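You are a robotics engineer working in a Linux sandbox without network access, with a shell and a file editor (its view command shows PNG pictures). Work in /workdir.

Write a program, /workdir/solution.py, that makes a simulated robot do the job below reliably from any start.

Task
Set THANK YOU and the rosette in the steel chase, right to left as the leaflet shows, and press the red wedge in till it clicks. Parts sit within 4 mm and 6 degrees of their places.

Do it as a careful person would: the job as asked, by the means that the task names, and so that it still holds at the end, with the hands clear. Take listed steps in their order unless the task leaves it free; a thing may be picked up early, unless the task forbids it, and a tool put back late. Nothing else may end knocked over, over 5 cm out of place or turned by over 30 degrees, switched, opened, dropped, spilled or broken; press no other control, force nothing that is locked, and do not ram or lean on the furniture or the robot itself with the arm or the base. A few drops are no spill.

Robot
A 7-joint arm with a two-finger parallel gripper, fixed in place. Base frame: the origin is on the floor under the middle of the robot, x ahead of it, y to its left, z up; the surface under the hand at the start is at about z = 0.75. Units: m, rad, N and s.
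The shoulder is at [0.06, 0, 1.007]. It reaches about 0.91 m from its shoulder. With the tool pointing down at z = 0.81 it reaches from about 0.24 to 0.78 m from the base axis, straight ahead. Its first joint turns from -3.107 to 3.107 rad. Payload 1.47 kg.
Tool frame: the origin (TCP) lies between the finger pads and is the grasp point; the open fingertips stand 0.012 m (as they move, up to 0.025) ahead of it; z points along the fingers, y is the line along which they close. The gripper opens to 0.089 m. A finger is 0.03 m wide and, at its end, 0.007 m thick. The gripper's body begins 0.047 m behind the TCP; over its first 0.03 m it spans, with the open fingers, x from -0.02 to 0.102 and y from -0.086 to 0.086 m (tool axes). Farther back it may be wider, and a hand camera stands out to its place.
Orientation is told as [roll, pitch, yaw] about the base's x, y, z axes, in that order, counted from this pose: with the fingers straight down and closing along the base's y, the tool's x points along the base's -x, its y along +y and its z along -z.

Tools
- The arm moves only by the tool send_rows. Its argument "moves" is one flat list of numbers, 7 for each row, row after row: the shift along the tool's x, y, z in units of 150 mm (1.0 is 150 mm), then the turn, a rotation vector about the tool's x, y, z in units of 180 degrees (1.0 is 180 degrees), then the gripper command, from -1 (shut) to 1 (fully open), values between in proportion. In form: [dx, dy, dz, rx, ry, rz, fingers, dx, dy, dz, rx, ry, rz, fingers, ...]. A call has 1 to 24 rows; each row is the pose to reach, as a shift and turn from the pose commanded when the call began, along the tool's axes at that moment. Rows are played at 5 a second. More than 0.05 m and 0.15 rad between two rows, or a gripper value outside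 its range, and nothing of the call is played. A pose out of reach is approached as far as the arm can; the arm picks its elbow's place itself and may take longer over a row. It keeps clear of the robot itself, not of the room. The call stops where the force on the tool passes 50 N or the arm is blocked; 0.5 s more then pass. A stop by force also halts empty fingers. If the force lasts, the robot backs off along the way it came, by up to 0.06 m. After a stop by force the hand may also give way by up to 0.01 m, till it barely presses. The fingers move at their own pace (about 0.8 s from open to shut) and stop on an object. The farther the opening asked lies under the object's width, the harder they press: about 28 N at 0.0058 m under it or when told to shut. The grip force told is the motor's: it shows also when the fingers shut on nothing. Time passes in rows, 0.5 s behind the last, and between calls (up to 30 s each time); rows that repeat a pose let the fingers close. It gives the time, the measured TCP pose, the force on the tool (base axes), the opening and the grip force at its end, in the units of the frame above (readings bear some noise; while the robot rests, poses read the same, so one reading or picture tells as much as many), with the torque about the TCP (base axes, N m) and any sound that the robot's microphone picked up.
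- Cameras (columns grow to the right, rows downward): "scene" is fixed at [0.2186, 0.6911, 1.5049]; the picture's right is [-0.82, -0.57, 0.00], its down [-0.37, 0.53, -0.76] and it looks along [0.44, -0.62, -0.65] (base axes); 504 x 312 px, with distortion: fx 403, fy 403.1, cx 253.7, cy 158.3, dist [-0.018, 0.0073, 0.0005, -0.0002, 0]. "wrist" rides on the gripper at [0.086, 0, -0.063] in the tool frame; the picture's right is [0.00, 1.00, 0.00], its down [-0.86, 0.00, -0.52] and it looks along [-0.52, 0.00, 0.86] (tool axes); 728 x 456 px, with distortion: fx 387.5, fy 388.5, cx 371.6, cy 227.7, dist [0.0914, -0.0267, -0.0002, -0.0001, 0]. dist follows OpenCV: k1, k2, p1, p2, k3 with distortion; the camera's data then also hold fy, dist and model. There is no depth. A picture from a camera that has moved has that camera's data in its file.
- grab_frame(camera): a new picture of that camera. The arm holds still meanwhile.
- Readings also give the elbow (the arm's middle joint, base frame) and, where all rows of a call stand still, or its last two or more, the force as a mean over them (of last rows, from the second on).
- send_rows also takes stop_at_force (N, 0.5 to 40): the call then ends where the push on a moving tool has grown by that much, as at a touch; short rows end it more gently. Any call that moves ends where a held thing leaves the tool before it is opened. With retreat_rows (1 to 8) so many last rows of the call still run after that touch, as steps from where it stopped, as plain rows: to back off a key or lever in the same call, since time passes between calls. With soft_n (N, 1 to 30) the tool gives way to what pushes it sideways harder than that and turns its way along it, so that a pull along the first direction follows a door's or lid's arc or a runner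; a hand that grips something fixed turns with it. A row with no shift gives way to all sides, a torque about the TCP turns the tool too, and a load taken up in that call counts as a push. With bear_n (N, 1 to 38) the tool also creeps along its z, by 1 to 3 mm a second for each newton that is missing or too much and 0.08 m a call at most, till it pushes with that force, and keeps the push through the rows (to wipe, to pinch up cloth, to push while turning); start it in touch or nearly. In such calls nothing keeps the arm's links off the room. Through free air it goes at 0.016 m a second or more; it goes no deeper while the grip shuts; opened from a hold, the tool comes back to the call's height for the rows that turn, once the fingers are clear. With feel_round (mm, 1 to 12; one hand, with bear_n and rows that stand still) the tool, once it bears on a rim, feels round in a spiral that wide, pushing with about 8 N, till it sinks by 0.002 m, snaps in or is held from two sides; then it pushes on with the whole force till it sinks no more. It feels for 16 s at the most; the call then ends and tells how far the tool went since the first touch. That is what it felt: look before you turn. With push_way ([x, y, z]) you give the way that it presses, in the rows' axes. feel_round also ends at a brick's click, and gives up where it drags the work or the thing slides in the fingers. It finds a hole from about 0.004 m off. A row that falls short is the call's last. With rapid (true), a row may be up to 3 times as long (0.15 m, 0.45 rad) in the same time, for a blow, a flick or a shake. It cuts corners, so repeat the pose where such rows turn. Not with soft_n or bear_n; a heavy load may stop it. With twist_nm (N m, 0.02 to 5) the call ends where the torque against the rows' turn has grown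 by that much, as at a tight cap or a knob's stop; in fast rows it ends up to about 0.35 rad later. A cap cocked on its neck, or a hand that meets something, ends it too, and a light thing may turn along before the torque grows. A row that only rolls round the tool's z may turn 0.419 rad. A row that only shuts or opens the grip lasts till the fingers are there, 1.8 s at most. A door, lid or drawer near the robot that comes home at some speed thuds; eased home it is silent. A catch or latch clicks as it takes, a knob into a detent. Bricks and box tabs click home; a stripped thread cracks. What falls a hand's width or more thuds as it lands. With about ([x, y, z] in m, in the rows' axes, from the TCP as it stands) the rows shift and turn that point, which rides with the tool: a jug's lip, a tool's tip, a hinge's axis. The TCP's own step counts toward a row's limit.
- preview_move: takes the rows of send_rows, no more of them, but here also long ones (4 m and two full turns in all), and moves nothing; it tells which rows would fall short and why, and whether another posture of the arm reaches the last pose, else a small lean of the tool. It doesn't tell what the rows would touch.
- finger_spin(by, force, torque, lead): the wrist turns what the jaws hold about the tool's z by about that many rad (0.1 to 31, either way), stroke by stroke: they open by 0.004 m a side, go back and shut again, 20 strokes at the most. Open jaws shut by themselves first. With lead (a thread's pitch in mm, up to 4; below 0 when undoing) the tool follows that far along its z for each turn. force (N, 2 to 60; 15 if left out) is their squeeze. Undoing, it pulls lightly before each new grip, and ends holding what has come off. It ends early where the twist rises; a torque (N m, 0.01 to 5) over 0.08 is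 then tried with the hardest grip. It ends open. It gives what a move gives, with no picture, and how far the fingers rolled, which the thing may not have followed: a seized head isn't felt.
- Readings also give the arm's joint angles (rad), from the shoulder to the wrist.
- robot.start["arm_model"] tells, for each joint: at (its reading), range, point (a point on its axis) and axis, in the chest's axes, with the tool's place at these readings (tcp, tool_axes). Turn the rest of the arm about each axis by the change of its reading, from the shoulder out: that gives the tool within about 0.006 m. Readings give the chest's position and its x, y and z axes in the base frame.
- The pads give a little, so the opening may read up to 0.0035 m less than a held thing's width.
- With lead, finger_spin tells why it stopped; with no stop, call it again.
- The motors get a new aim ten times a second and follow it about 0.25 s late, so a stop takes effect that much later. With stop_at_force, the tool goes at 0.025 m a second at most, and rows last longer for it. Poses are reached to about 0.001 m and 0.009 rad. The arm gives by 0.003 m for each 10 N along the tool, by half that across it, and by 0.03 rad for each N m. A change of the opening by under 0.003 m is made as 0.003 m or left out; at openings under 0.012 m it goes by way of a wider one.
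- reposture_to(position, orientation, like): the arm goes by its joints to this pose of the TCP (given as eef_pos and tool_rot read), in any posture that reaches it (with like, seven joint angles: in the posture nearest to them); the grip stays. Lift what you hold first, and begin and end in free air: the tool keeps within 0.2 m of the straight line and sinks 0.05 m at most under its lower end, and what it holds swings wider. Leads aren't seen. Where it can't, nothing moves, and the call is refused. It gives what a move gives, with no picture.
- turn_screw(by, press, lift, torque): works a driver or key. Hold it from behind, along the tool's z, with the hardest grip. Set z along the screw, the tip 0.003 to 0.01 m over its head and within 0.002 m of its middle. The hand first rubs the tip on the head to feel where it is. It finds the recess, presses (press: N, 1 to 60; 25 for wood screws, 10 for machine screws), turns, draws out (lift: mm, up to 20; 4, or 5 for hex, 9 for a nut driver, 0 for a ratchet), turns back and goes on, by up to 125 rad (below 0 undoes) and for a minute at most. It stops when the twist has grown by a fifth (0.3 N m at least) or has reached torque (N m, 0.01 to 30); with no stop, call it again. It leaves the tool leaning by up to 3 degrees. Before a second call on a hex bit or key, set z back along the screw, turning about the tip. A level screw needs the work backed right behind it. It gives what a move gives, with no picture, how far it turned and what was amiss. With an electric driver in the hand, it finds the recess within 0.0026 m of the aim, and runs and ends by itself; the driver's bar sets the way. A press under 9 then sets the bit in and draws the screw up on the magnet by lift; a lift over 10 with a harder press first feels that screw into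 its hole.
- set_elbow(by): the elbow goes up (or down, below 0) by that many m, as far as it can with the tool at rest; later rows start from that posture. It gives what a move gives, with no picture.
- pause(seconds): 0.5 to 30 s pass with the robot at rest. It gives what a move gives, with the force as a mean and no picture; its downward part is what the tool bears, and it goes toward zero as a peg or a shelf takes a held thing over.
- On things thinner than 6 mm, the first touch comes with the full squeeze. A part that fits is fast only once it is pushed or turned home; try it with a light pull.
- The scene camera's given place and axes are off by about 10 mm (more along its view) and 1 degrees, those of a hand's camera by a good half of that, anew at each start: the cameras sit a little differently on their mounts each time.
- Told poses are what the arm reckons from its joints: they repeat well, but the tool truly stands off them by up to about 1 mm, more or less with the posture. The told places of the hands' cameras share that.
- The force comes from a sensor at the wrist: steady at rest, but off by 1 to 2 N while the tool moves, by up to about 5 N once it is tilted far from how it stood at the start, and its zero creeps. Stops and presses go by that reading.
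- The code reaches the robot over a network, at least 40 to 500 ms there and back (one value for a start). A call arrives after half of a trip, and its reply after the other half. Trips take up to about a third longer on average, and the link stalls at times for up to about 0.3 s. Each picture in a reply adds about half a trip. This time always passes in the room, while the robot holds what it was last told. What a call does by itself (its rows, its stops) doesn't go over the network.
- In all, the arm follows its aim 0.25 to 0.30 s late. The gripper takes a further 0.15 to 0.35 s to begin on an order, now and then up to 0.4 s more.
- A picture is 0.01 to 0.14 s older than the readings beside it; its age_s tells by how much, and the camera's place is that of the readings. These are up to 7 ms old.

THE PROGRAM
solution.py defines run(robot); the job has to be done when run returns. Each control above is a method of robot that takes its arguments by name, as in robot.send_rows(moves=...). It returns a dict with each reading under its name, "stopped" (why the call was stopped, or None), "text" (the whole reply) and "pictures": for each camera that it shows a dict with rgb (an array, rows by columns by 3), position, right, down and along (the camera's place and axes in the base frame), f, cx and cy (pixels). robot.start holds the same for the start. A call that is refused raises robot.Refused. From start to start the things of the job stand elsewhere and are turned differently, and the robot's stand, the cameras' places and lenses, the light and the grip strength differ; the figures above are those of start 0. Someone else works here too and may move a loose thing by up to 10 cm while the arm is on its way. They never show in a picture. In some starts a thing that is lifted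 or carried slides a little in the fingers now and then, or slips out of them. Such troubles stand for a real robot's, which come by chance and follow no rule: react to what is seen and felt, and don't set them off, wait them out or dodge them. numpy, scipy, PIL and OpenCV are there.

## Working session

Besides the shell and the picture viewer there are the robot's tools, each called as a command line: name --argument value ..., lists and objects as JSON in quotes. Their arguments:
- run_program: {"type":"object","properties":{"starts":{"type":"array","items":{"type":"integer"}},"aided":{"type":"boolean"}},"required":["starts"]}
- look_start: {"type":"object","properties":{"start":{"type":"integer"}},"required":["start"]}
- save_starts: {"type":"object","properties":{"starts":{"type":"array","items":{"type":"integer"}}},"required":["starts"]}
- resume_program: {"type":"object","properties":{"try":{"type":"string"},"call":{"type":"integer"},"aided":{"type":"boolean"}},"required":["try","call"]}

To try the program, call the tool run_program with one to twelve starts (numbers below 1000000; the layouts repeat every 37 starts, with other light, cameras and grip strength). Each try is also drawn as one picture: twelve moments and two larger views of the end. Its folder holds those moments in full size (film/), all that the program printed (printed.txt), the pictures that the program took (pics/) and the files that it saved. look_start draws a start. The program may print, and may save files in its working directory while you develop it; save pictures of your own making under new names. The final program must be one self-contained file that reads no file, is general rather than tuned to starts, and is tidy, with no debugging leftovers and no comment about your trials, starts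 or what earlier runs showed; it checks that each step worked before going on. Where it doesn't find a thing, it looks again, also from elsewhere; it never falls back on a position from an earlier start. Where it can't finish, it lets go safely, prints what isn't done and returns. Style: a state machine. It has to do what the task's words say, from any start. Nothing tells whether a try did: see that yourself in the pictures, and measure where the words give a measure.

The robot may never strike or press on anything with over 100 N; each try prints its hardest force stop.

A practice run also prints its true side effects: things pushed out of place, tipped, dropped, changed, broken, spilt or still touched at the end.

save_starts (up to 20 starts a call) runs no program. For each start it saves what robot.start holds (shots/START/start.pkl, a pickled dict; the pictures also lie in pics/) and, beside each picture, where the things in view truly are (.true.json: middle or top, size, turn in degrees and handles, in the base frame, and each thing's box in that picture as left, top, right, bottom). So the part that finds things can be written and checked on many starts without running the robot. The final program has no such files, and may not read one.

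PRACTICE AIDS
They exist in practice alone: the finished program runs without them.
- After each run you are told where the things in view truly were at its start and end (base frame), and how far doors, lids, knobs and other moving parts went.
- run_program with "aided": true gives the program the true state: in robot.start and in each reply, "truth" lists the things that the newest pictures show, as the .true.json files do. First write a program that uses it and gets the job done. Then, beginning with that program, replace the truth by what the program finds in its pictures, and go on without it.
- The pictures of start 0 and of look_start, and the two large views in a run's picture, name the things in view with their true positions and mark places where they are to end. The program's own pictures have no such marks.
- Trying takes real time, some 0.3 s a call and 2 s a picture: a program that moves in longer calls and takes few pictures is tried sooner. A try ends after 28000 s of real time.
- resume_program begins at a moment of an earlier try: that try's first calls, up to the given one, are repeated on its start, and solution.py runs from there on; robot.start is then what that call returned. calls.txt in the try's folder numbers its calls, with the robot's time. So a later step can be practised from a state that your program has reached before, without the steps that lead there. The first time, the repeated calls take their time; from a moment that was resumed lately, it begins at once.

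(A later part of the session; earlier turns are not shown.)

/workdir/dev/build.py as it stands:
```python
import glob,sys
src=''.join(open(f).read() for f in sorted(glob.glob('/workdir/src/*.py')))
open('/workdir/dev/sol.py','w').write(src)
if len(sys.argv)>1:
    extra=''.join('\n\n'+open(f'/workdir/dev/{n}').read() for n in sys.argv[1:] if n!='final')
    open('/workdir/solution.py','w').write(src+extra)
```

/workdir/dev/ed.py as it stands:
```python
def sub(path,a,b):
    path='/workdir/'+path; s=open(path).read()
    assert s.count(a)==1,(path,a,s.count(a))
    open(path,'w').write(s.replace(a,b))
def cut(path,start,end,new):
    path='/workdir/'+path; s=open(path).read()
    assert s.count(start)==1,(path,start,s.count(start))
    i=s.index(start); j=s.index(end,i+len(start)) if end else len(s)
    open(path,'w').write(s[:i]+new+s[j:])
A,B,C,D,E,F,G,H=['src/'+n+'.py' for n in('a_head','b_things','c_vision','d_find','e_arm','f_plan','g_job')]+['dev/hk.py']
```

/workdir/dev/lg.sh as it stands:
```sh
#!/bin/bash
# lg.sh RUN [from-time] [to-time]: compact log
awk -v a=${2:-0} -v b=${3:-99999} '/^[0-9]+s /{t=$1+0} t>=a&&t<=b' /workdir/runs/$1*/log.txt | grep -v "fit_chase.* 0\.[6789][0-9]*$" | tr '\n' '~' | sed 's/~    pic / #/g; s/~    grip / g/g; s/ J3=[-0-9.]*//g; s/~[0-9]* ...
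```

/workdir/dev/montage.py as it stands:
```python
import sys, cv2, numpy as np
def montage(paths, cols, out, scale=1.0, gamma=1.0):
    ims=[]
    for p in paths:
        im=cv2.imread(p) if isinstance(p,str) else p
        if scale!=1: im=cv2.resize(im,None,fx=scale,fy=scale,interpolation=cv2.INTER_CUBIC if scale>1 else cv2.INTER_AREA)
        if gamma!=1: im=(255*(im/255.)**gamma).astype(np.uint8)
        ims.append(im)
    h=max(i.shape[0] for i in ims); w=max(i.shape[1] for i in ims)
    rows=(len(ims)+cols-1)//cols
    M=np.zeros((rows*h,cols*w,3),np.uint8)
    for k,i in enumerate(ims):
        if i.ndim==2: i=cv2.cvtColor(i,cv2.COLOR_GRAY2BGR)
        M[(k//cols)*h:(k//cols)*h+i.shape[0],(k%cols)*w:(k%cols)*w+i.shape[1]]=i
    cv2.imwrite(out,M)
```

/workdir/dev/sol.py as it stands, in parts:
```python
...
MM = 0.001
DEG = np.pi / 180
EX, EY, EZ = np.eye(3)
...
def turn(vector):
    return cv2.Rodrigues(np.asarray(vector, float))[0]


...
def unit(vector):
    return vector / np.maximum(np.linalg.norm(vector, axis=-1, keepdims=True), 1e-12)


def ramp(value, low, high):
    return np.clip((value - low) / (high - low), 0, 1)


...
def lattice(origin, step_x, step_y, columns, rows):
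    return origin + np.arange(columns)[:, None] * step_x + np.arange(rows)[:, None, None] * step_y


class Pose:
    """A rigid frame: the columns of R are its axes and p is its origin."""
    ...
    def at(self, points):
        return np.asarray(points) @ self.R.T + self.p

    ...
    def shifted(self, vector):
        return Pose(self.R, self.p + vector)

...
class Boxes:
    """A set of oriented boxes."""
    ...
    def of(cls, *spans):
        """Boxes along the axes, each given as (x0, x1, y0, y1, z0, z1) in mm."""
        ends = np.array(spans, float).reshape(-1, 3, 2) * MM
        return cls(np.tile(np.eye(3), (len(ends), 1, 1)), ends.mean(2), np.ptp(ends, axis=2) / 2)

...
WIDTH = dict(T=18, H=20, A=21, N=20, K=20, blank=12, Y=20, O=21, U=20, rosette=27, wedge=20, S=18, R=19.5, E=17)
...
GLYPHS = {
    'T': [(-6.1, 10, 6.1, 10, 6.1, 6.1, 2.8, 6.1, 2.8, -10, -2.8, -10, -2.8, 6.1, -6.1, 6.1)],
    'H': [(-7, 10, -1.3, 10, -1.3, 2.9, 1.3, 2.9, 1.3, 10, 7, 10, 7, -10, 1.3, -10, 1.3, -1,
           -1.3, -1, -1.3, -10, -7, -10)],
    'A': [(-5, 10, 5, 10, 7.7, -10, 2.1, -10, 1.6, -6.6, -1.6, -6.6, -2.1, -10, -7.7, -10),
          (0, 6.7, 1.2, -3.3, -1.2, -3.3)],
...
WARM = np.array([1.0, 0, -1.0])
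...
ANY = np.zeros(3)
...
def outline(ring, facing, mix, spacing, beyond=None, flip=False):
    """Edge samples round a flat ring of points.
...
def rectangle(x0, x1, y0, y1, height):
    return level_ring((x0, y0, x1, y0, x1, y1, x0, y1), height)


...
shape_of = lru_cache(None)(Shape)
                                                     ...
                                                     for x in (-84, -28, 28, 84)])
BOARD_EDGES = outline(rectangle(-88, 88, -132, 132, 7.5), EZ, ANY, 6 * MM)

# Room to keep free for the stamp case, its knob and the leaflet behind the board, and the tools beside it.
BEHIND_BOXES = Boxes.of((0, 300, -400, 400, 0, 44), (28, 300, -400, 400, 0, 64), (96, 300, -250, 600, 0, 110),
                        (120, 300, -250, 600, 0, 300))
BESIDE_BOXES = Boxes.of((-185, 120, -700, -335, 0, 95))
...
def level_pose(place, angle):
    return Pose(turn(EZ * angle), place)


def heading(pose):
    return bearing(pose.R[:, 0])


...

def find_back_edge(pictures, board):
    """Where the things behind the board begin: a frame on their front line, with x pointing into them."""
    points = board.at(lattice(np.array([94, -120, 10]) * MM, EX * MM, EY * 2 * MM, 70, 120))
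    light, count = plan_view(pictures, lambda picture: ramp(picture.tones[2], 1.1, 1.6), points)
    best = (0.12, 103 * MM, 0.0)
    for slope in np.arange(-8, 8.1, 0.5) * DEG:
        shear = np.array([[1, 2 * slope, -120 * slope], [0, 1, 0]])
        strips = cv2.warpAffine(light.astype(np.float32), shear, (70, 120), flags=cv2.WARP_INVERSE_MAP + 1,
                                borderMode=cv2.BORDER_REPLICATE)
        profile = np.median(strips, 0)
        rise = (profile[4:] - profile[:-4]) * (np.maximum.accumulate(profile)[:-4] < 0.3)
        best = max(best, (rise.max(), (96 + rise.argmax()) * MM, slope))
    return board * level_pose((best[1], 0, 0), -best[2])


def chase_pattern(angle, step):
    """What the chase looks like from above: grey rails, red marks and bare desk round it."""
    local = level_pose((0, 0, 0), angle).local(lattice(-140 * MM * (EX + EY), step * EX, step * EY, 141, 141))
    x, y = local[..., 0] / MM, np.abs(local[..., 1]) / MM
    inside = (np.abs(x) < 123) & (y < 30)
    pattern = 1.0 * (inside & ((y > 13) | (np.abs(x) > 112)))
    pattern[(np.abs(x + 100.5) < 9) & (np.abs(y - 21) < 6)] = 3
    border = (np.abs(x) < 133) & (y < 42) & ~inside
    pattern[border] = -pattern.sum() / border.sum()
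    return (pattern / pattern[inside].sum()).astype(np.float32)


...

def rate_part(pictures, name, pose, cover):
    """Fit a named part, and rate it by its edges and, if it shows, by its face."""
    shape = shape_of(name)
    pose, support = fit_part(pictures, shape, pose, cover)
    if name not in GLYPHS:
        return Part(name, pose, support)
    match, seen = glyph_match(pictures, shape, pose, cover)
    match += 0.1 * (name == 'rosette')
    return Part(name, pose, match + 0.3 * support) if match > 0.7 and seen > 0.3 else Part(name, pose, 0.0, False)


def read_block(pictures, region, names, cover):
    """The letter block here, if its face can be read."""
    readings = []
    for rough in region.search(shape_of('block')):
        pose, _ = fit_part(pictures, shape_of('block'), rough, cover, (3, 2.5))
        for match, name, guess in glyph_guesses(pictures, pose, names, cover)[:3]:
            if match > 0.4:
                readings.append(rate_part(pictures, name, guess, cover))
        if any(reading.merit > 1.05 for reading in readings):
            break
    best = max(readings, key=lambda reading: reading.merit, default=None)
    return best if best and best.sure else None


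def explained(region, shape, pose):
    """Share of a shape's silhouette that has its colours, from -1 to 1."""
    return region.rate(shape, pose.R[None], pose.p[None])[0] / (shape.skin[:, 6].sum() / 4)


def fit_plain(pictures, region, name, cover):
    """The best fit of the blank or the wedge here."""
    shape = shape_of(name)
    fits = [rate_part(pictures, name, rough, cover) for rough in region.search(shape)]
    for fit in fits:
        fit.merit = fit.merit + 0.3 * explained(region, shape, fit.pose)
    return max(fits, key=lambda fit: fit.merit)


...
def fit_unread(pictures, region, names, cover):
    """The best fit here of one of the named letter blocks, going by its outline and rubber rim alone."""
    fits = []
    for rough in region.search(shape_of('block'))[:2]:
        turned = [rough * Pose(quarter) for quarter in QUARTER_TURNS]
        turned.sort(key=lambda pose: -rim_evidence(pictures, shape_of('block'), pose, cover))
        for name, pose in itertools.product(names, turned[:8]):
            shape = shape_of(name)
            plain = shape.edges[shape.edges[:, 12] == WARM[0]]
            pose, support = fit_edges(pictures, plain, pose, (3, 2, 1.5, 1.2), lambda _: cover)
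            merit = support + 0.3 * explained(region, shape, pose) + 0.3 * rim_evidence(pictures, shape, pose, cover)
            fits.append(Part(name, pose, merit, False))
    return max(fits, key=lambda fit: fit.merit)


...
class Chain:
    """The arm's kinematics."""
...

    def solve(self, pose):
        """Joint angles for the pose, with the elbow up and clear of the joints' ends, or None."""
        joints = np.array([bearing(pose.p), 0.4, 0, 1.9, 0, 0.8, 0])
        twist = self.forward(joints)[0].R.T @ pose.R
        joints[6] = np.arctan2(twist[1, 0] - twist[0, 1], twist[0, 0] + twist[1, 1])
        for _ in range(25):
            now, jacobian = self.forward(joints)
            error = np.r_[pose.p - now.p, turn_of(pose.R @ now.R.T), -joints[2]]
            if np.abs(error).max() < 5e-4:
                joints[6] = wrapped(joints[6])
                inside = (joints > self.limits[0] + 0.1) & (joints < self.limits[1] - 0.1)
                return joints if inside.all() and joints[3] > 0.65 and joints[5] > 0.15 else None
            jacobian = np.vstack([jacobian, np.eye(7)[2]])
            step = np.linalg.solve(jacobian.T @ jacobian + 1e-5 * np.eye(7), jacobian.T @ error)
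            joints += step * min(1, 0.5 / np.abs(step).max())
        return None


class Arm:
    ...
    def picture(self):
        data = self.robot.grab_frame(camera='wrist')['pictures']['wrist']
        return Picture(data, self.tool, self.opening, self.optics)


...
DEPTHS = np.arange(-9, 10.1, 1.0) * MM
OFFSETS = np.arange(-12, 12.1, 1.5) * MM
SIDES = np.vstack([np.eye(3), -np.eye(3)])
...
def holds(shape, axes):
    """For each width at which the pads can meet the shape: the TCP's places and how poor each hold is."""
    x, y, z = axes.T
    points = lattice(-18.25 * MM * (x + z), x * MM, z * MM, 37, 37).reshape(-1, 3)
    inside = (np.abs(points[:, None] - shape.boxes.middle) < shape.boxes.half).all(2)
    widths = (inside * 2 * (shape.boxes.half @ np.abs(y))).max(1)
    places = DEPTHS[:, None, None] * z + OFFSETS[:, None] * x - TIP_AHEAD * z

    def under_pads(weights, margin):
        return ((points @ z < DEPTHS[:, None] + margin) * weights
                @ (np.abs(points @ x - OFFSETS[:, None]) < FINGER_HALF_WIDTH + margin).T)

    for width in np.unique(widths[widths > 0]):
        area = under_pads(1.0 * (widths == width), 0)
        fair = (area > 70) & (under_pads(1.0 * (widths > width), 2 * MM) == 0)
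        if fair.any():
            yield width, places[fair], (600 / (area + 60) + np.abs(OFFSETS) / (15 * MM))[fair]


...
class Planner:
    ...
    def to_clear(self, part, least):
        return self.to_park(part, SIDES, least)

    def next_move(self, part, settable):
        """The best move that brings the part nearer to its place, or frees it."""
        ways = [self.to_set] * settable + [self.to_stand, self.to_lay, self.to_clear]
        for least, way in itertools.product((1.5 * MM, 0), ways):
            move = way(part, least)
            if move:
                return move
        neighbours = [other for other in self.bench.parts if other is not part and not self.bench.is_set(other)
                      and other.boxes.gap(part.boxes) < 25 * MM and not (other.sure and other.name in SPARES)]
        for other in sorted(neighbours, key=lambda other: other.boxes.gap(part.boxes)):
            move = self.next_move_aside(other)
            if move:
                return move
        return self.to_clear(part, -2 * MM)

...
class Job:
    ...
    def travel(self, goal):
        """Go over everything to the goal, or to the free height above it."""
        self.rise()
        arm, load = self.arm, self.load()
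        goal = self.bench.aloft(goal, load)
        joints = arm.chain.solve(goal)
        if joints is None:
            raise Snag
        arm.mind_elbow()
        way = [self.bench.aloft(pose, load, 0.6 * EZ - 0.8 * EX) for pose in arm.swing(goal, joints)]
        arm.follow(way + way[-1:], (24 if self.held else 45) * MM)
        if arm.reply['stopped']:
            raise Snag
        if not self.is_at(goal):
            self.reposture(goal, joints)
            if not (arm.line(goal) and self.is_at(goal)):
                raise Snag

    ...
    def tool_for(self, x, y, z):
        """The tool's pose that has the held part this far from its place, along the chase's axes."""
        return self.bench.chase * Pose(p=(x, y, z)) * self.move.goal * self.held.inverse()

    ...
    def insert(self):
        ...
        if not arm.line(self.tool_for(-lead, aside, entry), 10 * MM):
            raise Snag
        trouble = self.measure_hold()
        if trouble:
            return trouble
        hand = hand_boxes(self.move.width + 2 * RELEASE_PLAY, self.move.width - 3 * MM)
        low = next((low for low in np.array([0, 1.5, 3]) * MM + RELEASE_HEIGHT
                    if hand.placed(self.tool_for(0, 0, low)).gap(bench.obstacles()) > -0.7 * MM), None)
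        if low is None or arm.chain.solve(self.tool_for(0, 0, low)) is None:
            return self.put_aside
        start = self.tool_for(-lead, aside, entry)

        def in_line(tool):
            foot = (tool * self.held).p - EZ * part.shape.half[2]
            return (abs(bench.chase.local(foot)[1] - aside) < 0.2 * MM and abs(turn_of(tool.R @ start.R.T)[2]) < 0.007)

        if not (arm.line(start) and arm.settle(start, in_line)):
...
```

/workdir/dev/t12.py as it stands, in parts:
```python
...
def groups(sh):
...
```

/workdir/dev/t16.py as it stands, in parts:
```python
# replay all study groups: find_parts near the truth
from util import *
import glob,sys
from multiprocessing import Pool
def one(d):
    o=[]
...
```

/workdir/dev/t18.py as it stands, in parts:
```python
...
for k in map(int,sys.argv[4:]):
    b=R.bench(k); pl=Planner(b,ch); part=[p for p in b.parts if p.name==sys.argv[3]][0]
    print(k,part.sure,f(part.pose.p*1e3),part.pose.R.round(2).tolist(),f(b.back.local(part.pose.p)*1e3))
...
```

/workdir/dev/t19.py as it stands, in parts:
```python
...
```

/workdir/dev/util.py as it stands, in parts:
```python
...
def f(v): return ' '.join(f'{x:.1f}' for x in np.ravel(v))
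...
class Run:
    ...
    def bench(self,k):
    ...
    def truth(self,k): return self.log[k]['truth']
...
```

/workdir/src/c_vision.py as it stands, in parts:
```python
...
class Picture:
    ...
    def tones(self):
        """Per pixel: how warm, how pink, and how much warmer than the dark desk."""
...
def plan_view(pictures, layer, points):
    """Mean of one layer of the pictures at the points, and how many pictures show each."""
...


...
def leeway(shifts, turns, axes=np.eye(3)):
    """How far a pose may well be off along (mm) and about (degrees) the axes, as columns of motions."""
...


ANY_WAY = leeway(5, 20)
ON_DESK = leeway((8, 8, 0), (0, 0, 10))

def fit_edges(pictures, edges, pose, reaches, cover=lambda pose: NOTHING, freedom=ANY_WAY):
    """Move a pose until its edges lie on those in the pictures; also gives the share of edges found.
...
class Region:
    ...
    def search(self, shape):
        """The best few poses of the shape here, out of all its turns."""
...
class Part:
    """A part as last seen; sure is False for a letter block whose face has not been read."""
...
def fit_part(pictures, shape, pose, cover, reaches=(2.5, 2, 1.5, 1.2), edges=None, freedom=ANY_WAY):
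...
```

```bash
cd /workdir/dev; cat > e4.py <<'EOF'
from ed import *
cut(D,"def find_back_edge","def chase_pattern",'''def find_back_edge(pictures, board):
    """Where the stamp case behind the board begins: a frame on its front line, with x pointing into it."""
    points = board.at(lattice(np.array([94, -120, 1]) * MM, EX * MM, EY * 2 * MM, 70, 120))
    light, _ = plan_view(pictures, lambda picture: ramp(picture.tones[2], 1.1, 1.6), points)
    best = (0.12, 103 * MM, 0.0)
    for slope in np.arange(-8, 8.1, 0.5) * DEG:
        shear = np.array([[1, 2 * slope, -120 * slope], [0, 1, 0]])
        strips = cv2.warpAffine(light.astype(np.float32), shear, (70, 120), flags=cv2.WARP_INVERSE_MAP + 1,
                                borderMode=cv2.BORDER_REPLICATE)
        profile = np.median(strips, 0)
        rise = (profile[4:] - profile[:-4]) * (np.maximum.accumulate(profile)[:-4] < 0.3)
        best = max(best, (rise.max(), (96 + rise.argmax()) * MM, slope))
    rough = board * level_pose((best[1], 0, 0), -best[2])
    pose, support = fit_edges(pictures, CASE_EDGES, rough, (5, 4, 2, 1.5), freedom=leeway((10, 0, 0), (0, 0, 5), rough.R))
    return pose if support > 0.5 else rough * Pose(p=-4 * MM * EX)


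''')
sub(B,"""# Room to keep free for the stamp case, its knob and the leaflet behind the board, and the tools beside it.
BEHIND_BOXES = Boxes.of((0, 300, -400, 400, 0, 44), (28, 300, -400, 400, 0, 64), (96, 300, -250, 600, 0, 110),
                        (120, 300, -250, 600, 0, 300))""",
"""CASE_EDGES = np.array([row for row in outline(rectangle(0, 60, -120, 120, 1), EZ, WARM, 4 * MM) if row[3] < -0.9])

# Room to keep free for the ink pads, the stamp case, its knob and the leaflet behind the board, and the tools beside it.
BEHIND_BOXES = Boxes.of((-12, 300, -400, -135, 0, 22), (0, 300, -400, 400, 0, 44), (24, 300, -400, 400, 0, 64),
                        (90, 300, -250, 600, 0, 110), (114, 300, -250, 600, 0, 300))""")
sub(B,"""EZ, ANY, 6 * MM)

CASE""","""EZ, ANY, 6 * MM)
CASE""")
sub(F,"OFFSETS = np.arange(-12, 12.1, 1.5) * MM","OFFSETS = np.arange(-16.5, 16.6, 1.5) * MM")
sub(F,"return self.to_clear(part, -2 * MM)","return self.to_clear(part, -2 * MM) or self.to_clear(part, -4 * MM)")
sub(F,"(600 / (area + 60) + np.abs(OFFSETS) / (15 * MM))[fair]","(600 / (area + 60) + np.interp(np.abs(OFFSETS) / MM, (0, 12, 17), (0, 0.8, 3)))[fair]")
EOF
python3 e4.py; python3 build.py; sed -i 's/pose,sup=fit_edges(P,E.*/pose,sup=find_back_edge(P,b.board),0/' t19.py; python3 t19.py | cut -d' ' -f1,6-24 | head -26
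sed -i 's/b=R.bench(k); pl/b=R.bench(k); b.back=find_back_edge([R.pic(i) for i in range(7)],b.board); pl/' t18.py;  python3 t18.py 20 21 H 25 37 49 61; python3 -c "
from util import *
T=Run((20,3)).truth(-1)
for n in T:
    if n not in WIDTH: print(n,T[n])"
```

```text
3 old 110.0 new 113.7 -0.0 0.0 / 0.0 0.0 -2.9 0 hood in new 45.4 -1.7 34.0 90.0 pad
23 old 107.0 new 111.2 -0.0 0.0 / 0.0 0.0 -1.3 0 hood in new 46.1 15.7 34.0 89.7 pad
22 old 112.0 new 118.7 0.0 0.0 / 0.0 0.0 0.0 0 hood in new 47.4 1.3 34.0 89.9 pad
21 old 115.0 new 120.8 -0.0 0.0 / 0.0 0.0 -0.5 0 hood in new 47.6 3.5 34.0 89.6 pad
20 old 116.0 new 123.9 -0.0 0.0 / 0.0 0.0 0.7 0 hood in new 46.6 12.5 34.0 89.7 pad
18 old 107.0 new 112.3 0.0 0.0 / 0.0 0.0 -0.1 0 hood in new 46.5 1.0 34.0 89.9 pad
17 old 112.0 new 117.4 -0.0 0.0 / 0.0 0.0 -1.9 0 hood in new 45.2 11.0 34.0 90.1 pad
16 old 118.0 new 126.9 0.0 0.0 / 0.0 0.0 -0.2 0 hood in new 46.7 10.2 34.0 89.7 pad
15 old 118.0 new 126.6 -0.0 0.0 / 0.0 0.0 -0.6 0 hood in new 45.1 0.7 34.0 90.5 pad
14 old 106.0 new 111.1 -0.0 0.0 / 0.0 0.0 -2.4 0 hood in new 45.9 19.0 34.0 89.6 pad
11 old 111.0 new 118.5 0.0 0.0 / 0.0 0.0 0.0 0 hood in new 45.9 -0.4 34.0 90.0 pad
9 old 103.0 new 105.4 -0.0 0.0 / 0.0 0.0 -0.2 0 hood in new 45.4 -1.9 34.0 89.6 pad
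8 old 113.0 new 118.7 0.0 0.0 / 0.0 0.0 -0.0 0 hood in new 46.7 -2.0 34.0 90.1 pad
7 old 113.0 new 118.6 0.0 0.0 / 0.0 0.0 -0.0 0 hood in new 45.6 0.4 34.0 90.0 pad
6 old 99.0 new 104.0 0.0 0.0 / 0.0 0.0 0.1 0 hood in new 44.7 15.3 34.0 90.1 pad
12 old 107.0 new 109.7 0.0 0.0 / 0.0 0.0 2.0 0 hood in new 45.6 1.4 34.0 90.1 pad
10 old 113.0 new 118.8 0.0 0.0 / 0.0 0.0 0.0 0 hood in new 46.4 -1.2 34.0 90.1 pad
5 old 109.0 new 114.3 -0.0 0.0 / 0.0 0.0 -2.0 0 hood in new 47.4 18.0 34.0 89.9 pad
35 old 112.0 new 118.5 0.0 0.0 / 0.0 0.0 -0.0 0 hood in new 46.7 -0.7 34.0 89.9 pad
34 old 110.0 new 117.9 0.0 0.0 / 0.0 0.0 0.0 0 hood in new 47.4 1.5 34.0 90.0 pad
24 old 113.0 new 119.1 0.0 0.0 / 0.0 0.0 -0.0 0 hood in new 45.2 -0.2 34.0 89.9 pad
19 old 113.0 new 118.6 0.0 0.0 / 0.0 0.0 -0.0 0 hood in new 46.9 -1.2 34.0 90.0 pad
2 old 104.0 new 108.8 0.0 0.0 / 0.0 0.0 0.8 0 hood in new 47.4 5.5 34.0 89.9 pad
0 old 111.0 new 116.7 -0.0 0.0 / 0.0 0.0 -3.2 0 hood in new 46.3 5.8 34.0 89.8 pad
1 old 117.0 new 122.3 -0.0 0.0 / 0.0 0.0 -3.0 0 hood in new 46.6 19.6 34.0 90.0 pad
None [0.807, 0.019, 0.784], 'size': [0.254, 0.09, 0.056], 'yaw': -93.0, 'tilt': 0, 'foot_top_z': [0.756, 0.812]}
25 True 792.2 -59.0 759.7 [[0.01, 0.52, -0.85], [0.01, -0.86, -0.52], [-1.0, 0.0, -0.02]] -15.1 -11.9 9.7
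0.0015 3 0
0 6 2
-0.002 11 6
(np.float64(8.395848933073685), False, np.float64(-8.376032646136098)) 3.184037685394287
37 False 791.7 -58.6 760.8 [[0.09, -0.52, -0.85], [-0.09, 0.84, -0.53], [0.99, 0.12, 0.03]] -15.6 -11.8 10.8
0.0015 3 1
0 8 4
-0.002 14 9
(np.float64(9.96370653399813), False, np.float64(-13.491263395331316)) 0.9395923614501953
49 False 792.4 -58.8 759.8 [[-0.01, -0.52, -0.85], [0.03, 0.85, -0.52], [1.0, -0.03, 0.01]] -14.9 -11.8 9.8
0.0015 3 0
0 6 2
-0.002 10 6
(np.float64(8.409651619344743), False, np.float64(-7.141521057164742)) 2.751387596130371
61 True 792.1 -59.1 759.7 [[0.01, 0.52, -0.86], [-0.01, -0.86, -0.52], [-1.0, 0.02, -0.0]] -15.2 -11.7 9.7
0.0015 3 0
0 6 2
-0.002 11 6
(np.float64(8.290643590265683), False, np.float64(-7.627159770674603)) 2.995732545852661
steel chase {'name': 'steel chase', 'centre': [0.458, 0.225, 0.757], 'size': [0.248, 0.061, 0.014], 'yaw': 92.0, 'tilt': 0, 'foot_top_z': [0.75, 0.764]}
invoice {'name': 'invoice', 'centre': [0.605, -0.075, 0.75], 'corners': [[0.714, -0.144, 0.75], [0.706, 0.004, 0.75], [0.496, -0.007, 0.75], [0.504, -0.154, 0.75]], 'top_z': 0.75, 'own_corners': [[0.496, -0.007, 0.75], [0.504, -0.154, 0.75], [0.714, -0.144, 0.75], [0.706, 0.004, 0.75]], 'lies_open': 1.0}
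type board {'name': 'type board', 'centre': [0.642, 0.148, 0.755], 'size': [0.264, 0.176, 0.011], 'yaw': -87.0, 'tilt': 0, 'foot_top_z': [0.75, 0.761]}
clear hood {'name': 'clear hood', 'centre': [0.802, 0.152, 0.784], 'size': [0.254, 0.09, 0.056], 'yaw': -90.0, 'tilt': 0, 'foot_top_z': [0.756, 0.812]}
rocker blotter {'name': 'rocker blotter', 'centre': [0.53, -0.265, 0.778], 'size': [0.116, 0.058, 0.056], 'yaw': -84.0, 'tilt': 0, 'foot_top_z': [0.75, 0.805]}
phrase stamp {'name': 'phrase stamp', 'centre': [0.63, -0.235, 0.794], 'size': [0.049, 0.028, 0.082], 'yaw': -95.0, 'tilt': 0, 'foot_top_z': [0.753, 0.835]}
phrase stamp wheel {'name': 'phrase stamp wheel', 'centre': [0.63, -0.239, 0.762], 'handles': [[0.627, -0.267, 0.762]], 'moves': 'turns', 'axis': [-0.09, -1.0, 0.0], 'pivot': [0.63, -0.235, 0.762], 'now': 0.0, 'shut_open': [0.0, 270.0]}
stamped sheet {'name': 'stamped sheet', 'centre': [0.672, 0.409, 0.75], 'corners': [[0.82, 0.304, 0.75], [0.821, 0.514, 0.75], [0.524, 0.515, 0.75], [0.523, 0.305, 0.75]], 'top_z': 0.75, 'own_corners': [[0.524, 0.515, 0.75], [0.523, 0.305, 0.75], [0.82, 0.304, 0.75], [0.821, 0.514, 0.75]], 'lies_open': 1.0}
red ink pad lid {'name': 'red ink pad lid', 'centre': [0.794, -0.045, 0.764], 'handles': [[0.758, -0.048, 0.765]], 'moves': 'turns', 'axis': [-0.07, 1.0, 0.0], 'pivot': [0.83, -0.043, 0.76], 'now': -0.0, 'shut_open': [0.0, 125.0]}
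hinged ink pad {'name': 'hinged ink pad', 'centre': [0.795, -0.045, 0.756], 'size': [0.104, 0.068, 0.011], 'yaw': -86.0, 'tilt': 0, 'foot_top_z': [0.75, 0.761]}
```

```bash
cd /workdir; for s in 3 14 15 16 17 20 22 23; do echo "== $s"; dev/lg.sh 020_start$s | grep -B2 -A2 -E "EXC|SLID|SHORT|None [a-zA-Z]*$|[0-9]s survey [A-Za-z]|REPOST" | grep -v "^--" | cut -c1-170; done | head -150
```

```text
== 3
86s align T
 STOP row 13: the held thing left the tool heard None at 556.8 182.2 841.0 F -0.2 0.2 0.2 w 0.0
 EXC Snag  [('align', 1695), ('travel', 1469)]
90s recover T
90s study T #10 #11 #12 #13 #14 #15
== 14
== 15
 fit_held Y m0.91 @456.7 55.5 815.8 t0 y105 [true Y d2.1 t0 y104] -0.1 -0.5 -1.1 / -0.0 -0.1 0.0
436s insert Y #47
 SLID 1.7 1.8 -1.6 -0.3
 fit_held Y m0.88 @456.4 56.1 779.4 t0 y105 [true Y d3.0 t0 y104] -0.0 -0.1 -0.0 / -0.0 0.5 0.0 g32.1 -> 31.8
452s check_set Y g50.0 -> 50.0 #48
== 16
 fit_again K m0.89 @742.2 -1.1 769.3 t0 y-90 [true K d1.6 t0 y-90] 0.1 -0.2 0.0 / -0.0 -0.0 0.1 g0.0 -> 24.0
244s align K #26
 SLID -1.8 -0.9 2.7 0.8
 fit_held K m0.97 @495.2 81.9 815.1 t1 y103 [true K d2.5 t1 y103] -0.1 0.4 -1.6 / 0.0 1.1 0.0
254s insert K #27
614s align wedge
 STOP row 8: the held thing left the tool heard None at 512.4 -54.2 855.2 F 1.1 0.6 0.0 w 0.0
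 EXC Snag  [('align', 1695), ('travel', 1469)]
623s recover wedge
623s study wedge #66 #67 #68 #69 #70 #71
== 17
== 20
== 22
 fit_again blank m0.83 @576.1 -0.7 768.6 t6 y-26 [true blank d1.3 t0 y157] -0.2 -0.1 0.0 / 0.1 0.2 2.5 g0.0 -> 24.4
273s align blank #33
 SLID 0.2 1.6 0.9 3.8
 fit_held blank m0.96 @450.4 75.2 815.8 t1 y72 [true blank d2.4 t4 y-107] -0.1 0.0 -0.9 / 0.0 0.7 0.0
278s insert blank #34
 SLID -0.0 1.6 1.5 3.6
 fit_held blank m0.98 @449.5 75.5 777.4 t0 y72 [true blank d2.1 t4 y-107] 0.0 0.0 0.1 / -0.0 0.1 -0.0
 STOP row 6: FORCE heard None at 452.9 85.8 797.9 F -0.6 0.1 0.6 w 24.4
287s insert blank #35
 SLID 0.1 1.4 1.7 2.7
 fit_held blank m0.97 @449.6 75.4 777.3 t0 y73 [true blank d2.0 t3 y-107] 0.0 0.0 0.3 / -0.0 0.3 0.0
 STOP row 7: FORCE heard None at 453.2 85.5 798.0 F -0.6 0.1 0.8 w 24.4
298s insert blank #36
 SLID 0.4 0.8 1.2 2.7
 fit_held blank m0.98 @450.1 74.9 777.2 t0 y73 [true blank d1.5 t3 y-107] -0.0 -0.0 0.1 / 0.0 0.3 0.0
 STOP row 6: FORCE heard None at 453.2 85.6 797.9 F -0.6 0.1 0.8 w 24.4
303s insert blank #37
 SLID 0.3 1.0 1.2 2.8
 fit_held blank m0.97 @449.9 75.0 777.7 t1 y73 [true blank d2.0 t3 y-107] -0.0 0.0 -0.6 / -0.0 0.3 -0.0 g32.4 -> 31.9
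314s check_set blank g50.0 -> 50.0 #38
== 23
 fit_again A m0.76 @750.7 164.4 769.4 t1 y170 [true A d1.1 t0 y169] -0.3 -0.6 -0.0 / 0.0 -0.0 0.4 g0.0 -> 24.1
160s align A #21
 SLID 1.0 -0.2 3.2 3.9
 fit_held A m0.87 @513.9 26.5 811.4 t2 y-76 [true A d1.7 t4 y-76] 0.1 0.1 -5.0 / 0.0 2.2 -0.0
171s insert A #22
 fit_again N m0.87 @747.7 -61.9 769.2 t0 y-90 [true N d1.4 t0 y-91] -0.2 0.1 0.0 / 0.0 0.0 0.4 g0.0 -> 24.1
199s align N #25
 SLID 0.4 -0.4 3.0 0.9
 fit_held N m0.86 @509.1 46.9 812.4 t1 y-76 [true N d1.3 t1 y-76] 0.0 0.6 -3.6 / 0.0 0.9 0.0
205s insert N #26
 move wedge m1.07 @710.5 -100.4 764.9 t90 y96 [true wedge d0.7 t91 y-84] to 455.0 -125.0 760.0 up -1.0 0.0 0.0 cost 5.4 w 24/33 pitch -0>0 tip -1.5 0.0 -2.0
448s pick wedge
 EXC Snag  [('pick', 1628), ('travel', 1464)]
448s recover wedge
448s survey wedge #60 #61 #62 #63 #64 #65 #66 #67 #68
 T m0.82 @524.9 -17.7 765.5 t0 y-76 [true T d1.2 t0 y-76]
 H m0.74 @520.0 0.6 765.7 t1 y-76 [true H d1.2 t0 y-76]
```

```bash
cd /workdir/dev; cat > t20.py <<'EOF'
from util import *
R=Run((20,23)); b=R.bench(60); ch=Chain(R.start); print(ch.limits)
part=R.part(60); b.parts=[p for p in b.parts if p.name!='wedge']+[part]
pl=Planner(b,ch); m=pl.next_move(part,True); tool=part.pose*m.grasp
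print(f(tool.p*1e3),heading(tool)/DEG,m.cost)
for dz in (0,0.02,0.045,0.06,0.08): print(ch.solve(tool.shifted(EZ*dz)))
EOF
python3 t20.py
cd ..; grep -h -E "^      [A-Za-z]+\?? m[01]" runs/02*/log.txt runs/019*/log.txt | python3 -c "
import sys,re,collections
D=collections.defaultdict(list)
for l in sys.stdin:
    m=re.match(r'\s+(\w+)(\??) m([\d.]+) .* t(\d+) y.*true (\w+) d([\d.]+) t(\d+)',l)
    n,q,me,t,tn,d,tt=m.groups(); t=int(t); tt=int(tt)
    fl=lambda t:abs((t+45)%90-45)
    D[(n if n in('blank','wedge') else 'letter')+q].append((fl(t),fl(tt),float(me)))
for k,v in D.items():
    print(k,len(v),'flat:',sorted(collections.Counter(a for a,b,m in v if b==0).items()),'tilted:',[(a,b) for a,b,m in v if b>1])
"
```

```text
[[-3.054 -2.025 -3.054 -0.052 -3.054 -1.658 -3.054]
 [ 3.054  2.059  3.054  3.159  3.054  3.107  3.054]]
713.6 -114.9 787.5 -173.22572276901667 5.413102124540385
[-0.353  1.206  0.     0.719  0.513  1.51   2.559]
[-0.355  1.18   0.     0.711  0.512  1.54   2.574]
[-0.357  1.156  0.     0.685  0.511  1.584  2.597]
[-0.359  1.148  0.     0.66   0.511  1.615  2.612]
None
letter 703 flat: [(0, 262), (1, 378), (2, 19), (3, 1)] tilted: [(22, 22), (26, 26), (21, 22), (27, 26), (23, 23), (24, 23), (27, 27), (27, 27), (26, 26), (25, 26), (23, 23), (23, 23), (11, 11), (11, 11), (22, 22), (27, 26), (22, 22), (27, 26), (27, 26), (27, 26), (27, 26), (27, 26), (26, 26), (27, 26), (27, 26), (27, 26), (27, 26), (27, 26), (27, 26), (27, 26), (27, 26), (27, 26), (31, 30), (30, 30), (19, 20), (19, 20)]
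wedge 66 flat: [(0, 16), (1, 25), (2, 2), (5, 1), (16, 1), (19, 1)] tilted: [(12, 11), (11, 11), (16, 16), (16, 16), (3, 2), (3, 2), (20, 19), (20, 19), (20, 19), (20, 19), (18, 19), (13, 11), (31, 31), (38, 30), (1, 2), (1, 2)]
blank 84 flat: [(0, 54), (1, 18), (2, 3), (3, 1), (5, 1), (6, 1), (14, 1)] tilted: [(27, 27), (28, 27)]
letter? 18 flat: [(0, 5), (1, 6), (2, 4), (4, 1)] tilted: []
```

```bash
cd /workdir/dev; cat > e5.py <<'EOF'
from ed import *
sub(E,'''    def solve(self, pose):
        """Joint angles for the pose, with the elbow up and clear of the joints' ends, or None."""''','''    def solve(self, pose, margin=0.1):
        """Joint angles for the pose, with the elbow up and bent, and a margin to the joints' ends; or None."""''')
sub(E,'''                inside = (joints > self.limits[0] + 0.1) & (joints < self.limits[1] - 0.1)
                return joints if inside.all() and joints[3] > 0.65 and joints[5] > 0.15 else None''',
'''                room = np.r_[joints - self.limits[0], self.limits[1] - joints, joints[3] - 0.55, joints[5] - 0.05]
                return joints if room.min() > margin else None''')
sub(G,"joints = arm.chain.solve(goal)\n","joints = arm.chain.solve(goal, 0)\n")
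sub(G,"arm.chain.solve(self.tool_for(0, 0, low)) is None","arm.chain.solve(self.tool_for(0, 0, low), 0.03) is None")
sub(D,'''    fits = [rate_part(pictures, name, rough, cover) for rough in region.search(shape)]
    for fit in fits:
        fit.merit = fit.merit + 0.3 * explained(region, shape, fit.pose)
    return max(fits, key=lambda fit: fit.merit)
''','''    fits = []
    for rough in region.search(shape):
        free, support = fit_part(pictures, shape, rough, cover)
        level, level_support = fit_part(pictures, shape, levelled(free), cover, freedom=LEVEL)
        fits += [Part(name, pose, merit + 0.3 * explained(region, shape, pose))
                 for pose, merit in ((free, support), (level, level_support + 0.03))]
    return max(fits, key=lambda fit: fit.merit)
''')
sub(D,'''def fit_plain(pictures, region, name, cover):
    """The best fit of the blank or the wedge here."""''','''def levelled(pose):
    """The nearest pose that has one side straight up."""
    axis = np.abs(pose.R[2]).argmax()
    up = pose.R[:, axis] * np.sign(pose.R[2, axis])
    return Pose(turn(unit(np.cross(up, EZ)) * np.arccos(min(up[2], 1))) @ pose.R, pose.p)


def fit_plain(pictures, region, name, cover):
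    """The best fit of the blank or the wedge here; one that lies flat is favoured."""''')
sub(C,"ON_DESK = leeway(","LEVEL = leeway(5, (0, 0, 20))\nON_DESK = leeway(")
sub(D,'''    """Fit a named part, and rate it by its edges and, if it shows, by its face."""
    shape = shape_of(name)
    pose, support = fit_part(pictures, shape, pose, cover)
    if name not in GLYPHS:
        return Part(name, pose, support)
''','''    """Fit a named letter block, and rate it by its edges and its face."""
    shape = shape_of(name)
    pose, support = fit_part(pictures, shape, pose, cover)
''')
sub(D,"def rate_part(","def rate_letter(")
sub(D,"readings.append(rate_part(","readings.append(rate_letter(")
EOF
python3 e5.py; python3 build.py;  OMP_NUM_THREADS=1 python3 t16.py wedge,blank '0[12][09]' | awk '{print $1,$5,$6,$7,$8}' | paste - - -
```

```text
019_start10 blank m1.03 d0.9 t154/27	019_start10 wedge m1.08 d1.0 t90/90	019_start12 blank m0.93 d1.5 t180/0
019_start12 wedge m0.81 d2.0 t59/60	019_start13 blank m1.13 d0.5 t0/0	019_start13 wedge m1.08 d0.1 t0/0
/019_start6 blank m1.15 d1.8 t90/90	/019_start6 wedge m1.14 d1.6 t88/88	/019_start7 blank m1.10 d1.2 t90/90
/019_start7 wedge m1.01 d0.8 t0/0	/019_start8 blank m1.09 d1.1 t0/0	/019_start8 wedge m1.15 d2.0 t90/90
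/019_start9 blank m0.98 d1.3 t0/0	/019_start9 wedge m1.01 d1.6 t90/90	/019_start9 wedge m0.89 d1.6 t0/0
/019_start9 wedge m0.95 d2.2 t1/0	/019_start9 wedge m0.92 d1.9 t0/0	/019_start9 wedge m0.92 d1.9 t0/0
020_start11 blank m1.13 d0.9 t90/89	020_start11 wedge m1.06 d0.4 t101/101	020_start14 blank m1.14 d1.2 t0/0
020_start14 wedge m1.13 d1.5 t74/74	020_start15 blank m1.12 d1.2 t0/0	020_start15 wedge m1.02 d1.5 t0/0
020_start16 blank m1.09 d1.2 t180/0	020_start16 wedge m1.14 d0.6 t90/90	020_start16 wedge m1.04 d1.5 t90/90
020_start16 wedge m1.06 d1.7 t90/90	020_start16 wedge m1.12 d1.3 t90/90	020_start17 blank m1.13 d0.8 t180/0
020_start17 wedge m1.19 d0.8 t90/90	020_start18 blank m1.10 d0.8 t180/0	020_start18 wedge m1.20 d1.6 t90/90
020_start20 blank m0.93 d0.8 t180/0	020_start20 wedge m1.04 d1.2 t87/88	020_start21 blank m1.08 d0.7 t180/0
020_start21 wedge m1.11 d1.1 t72/71	020_start21 wedge m1.03 d0.8 t0/0	020_start22 blank m0.89 d1.4 t180/0
020_start22 wedge m0.84 d1.6 t90/90	020_start23 blank m1.14 d0.6 t0/0	020_start23 wedge m1.07 d0.7 t90/91
020_start23 wedge m1.05 d0.8 t90/91	/020_start3 blank m1.02 d1.1 t180/0	/020_start3 wedge m1.08 d0.7 t0/0
```

```bash
cd /workdir/dev; python3 build.py hk.py
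```

```text
(no output)
```

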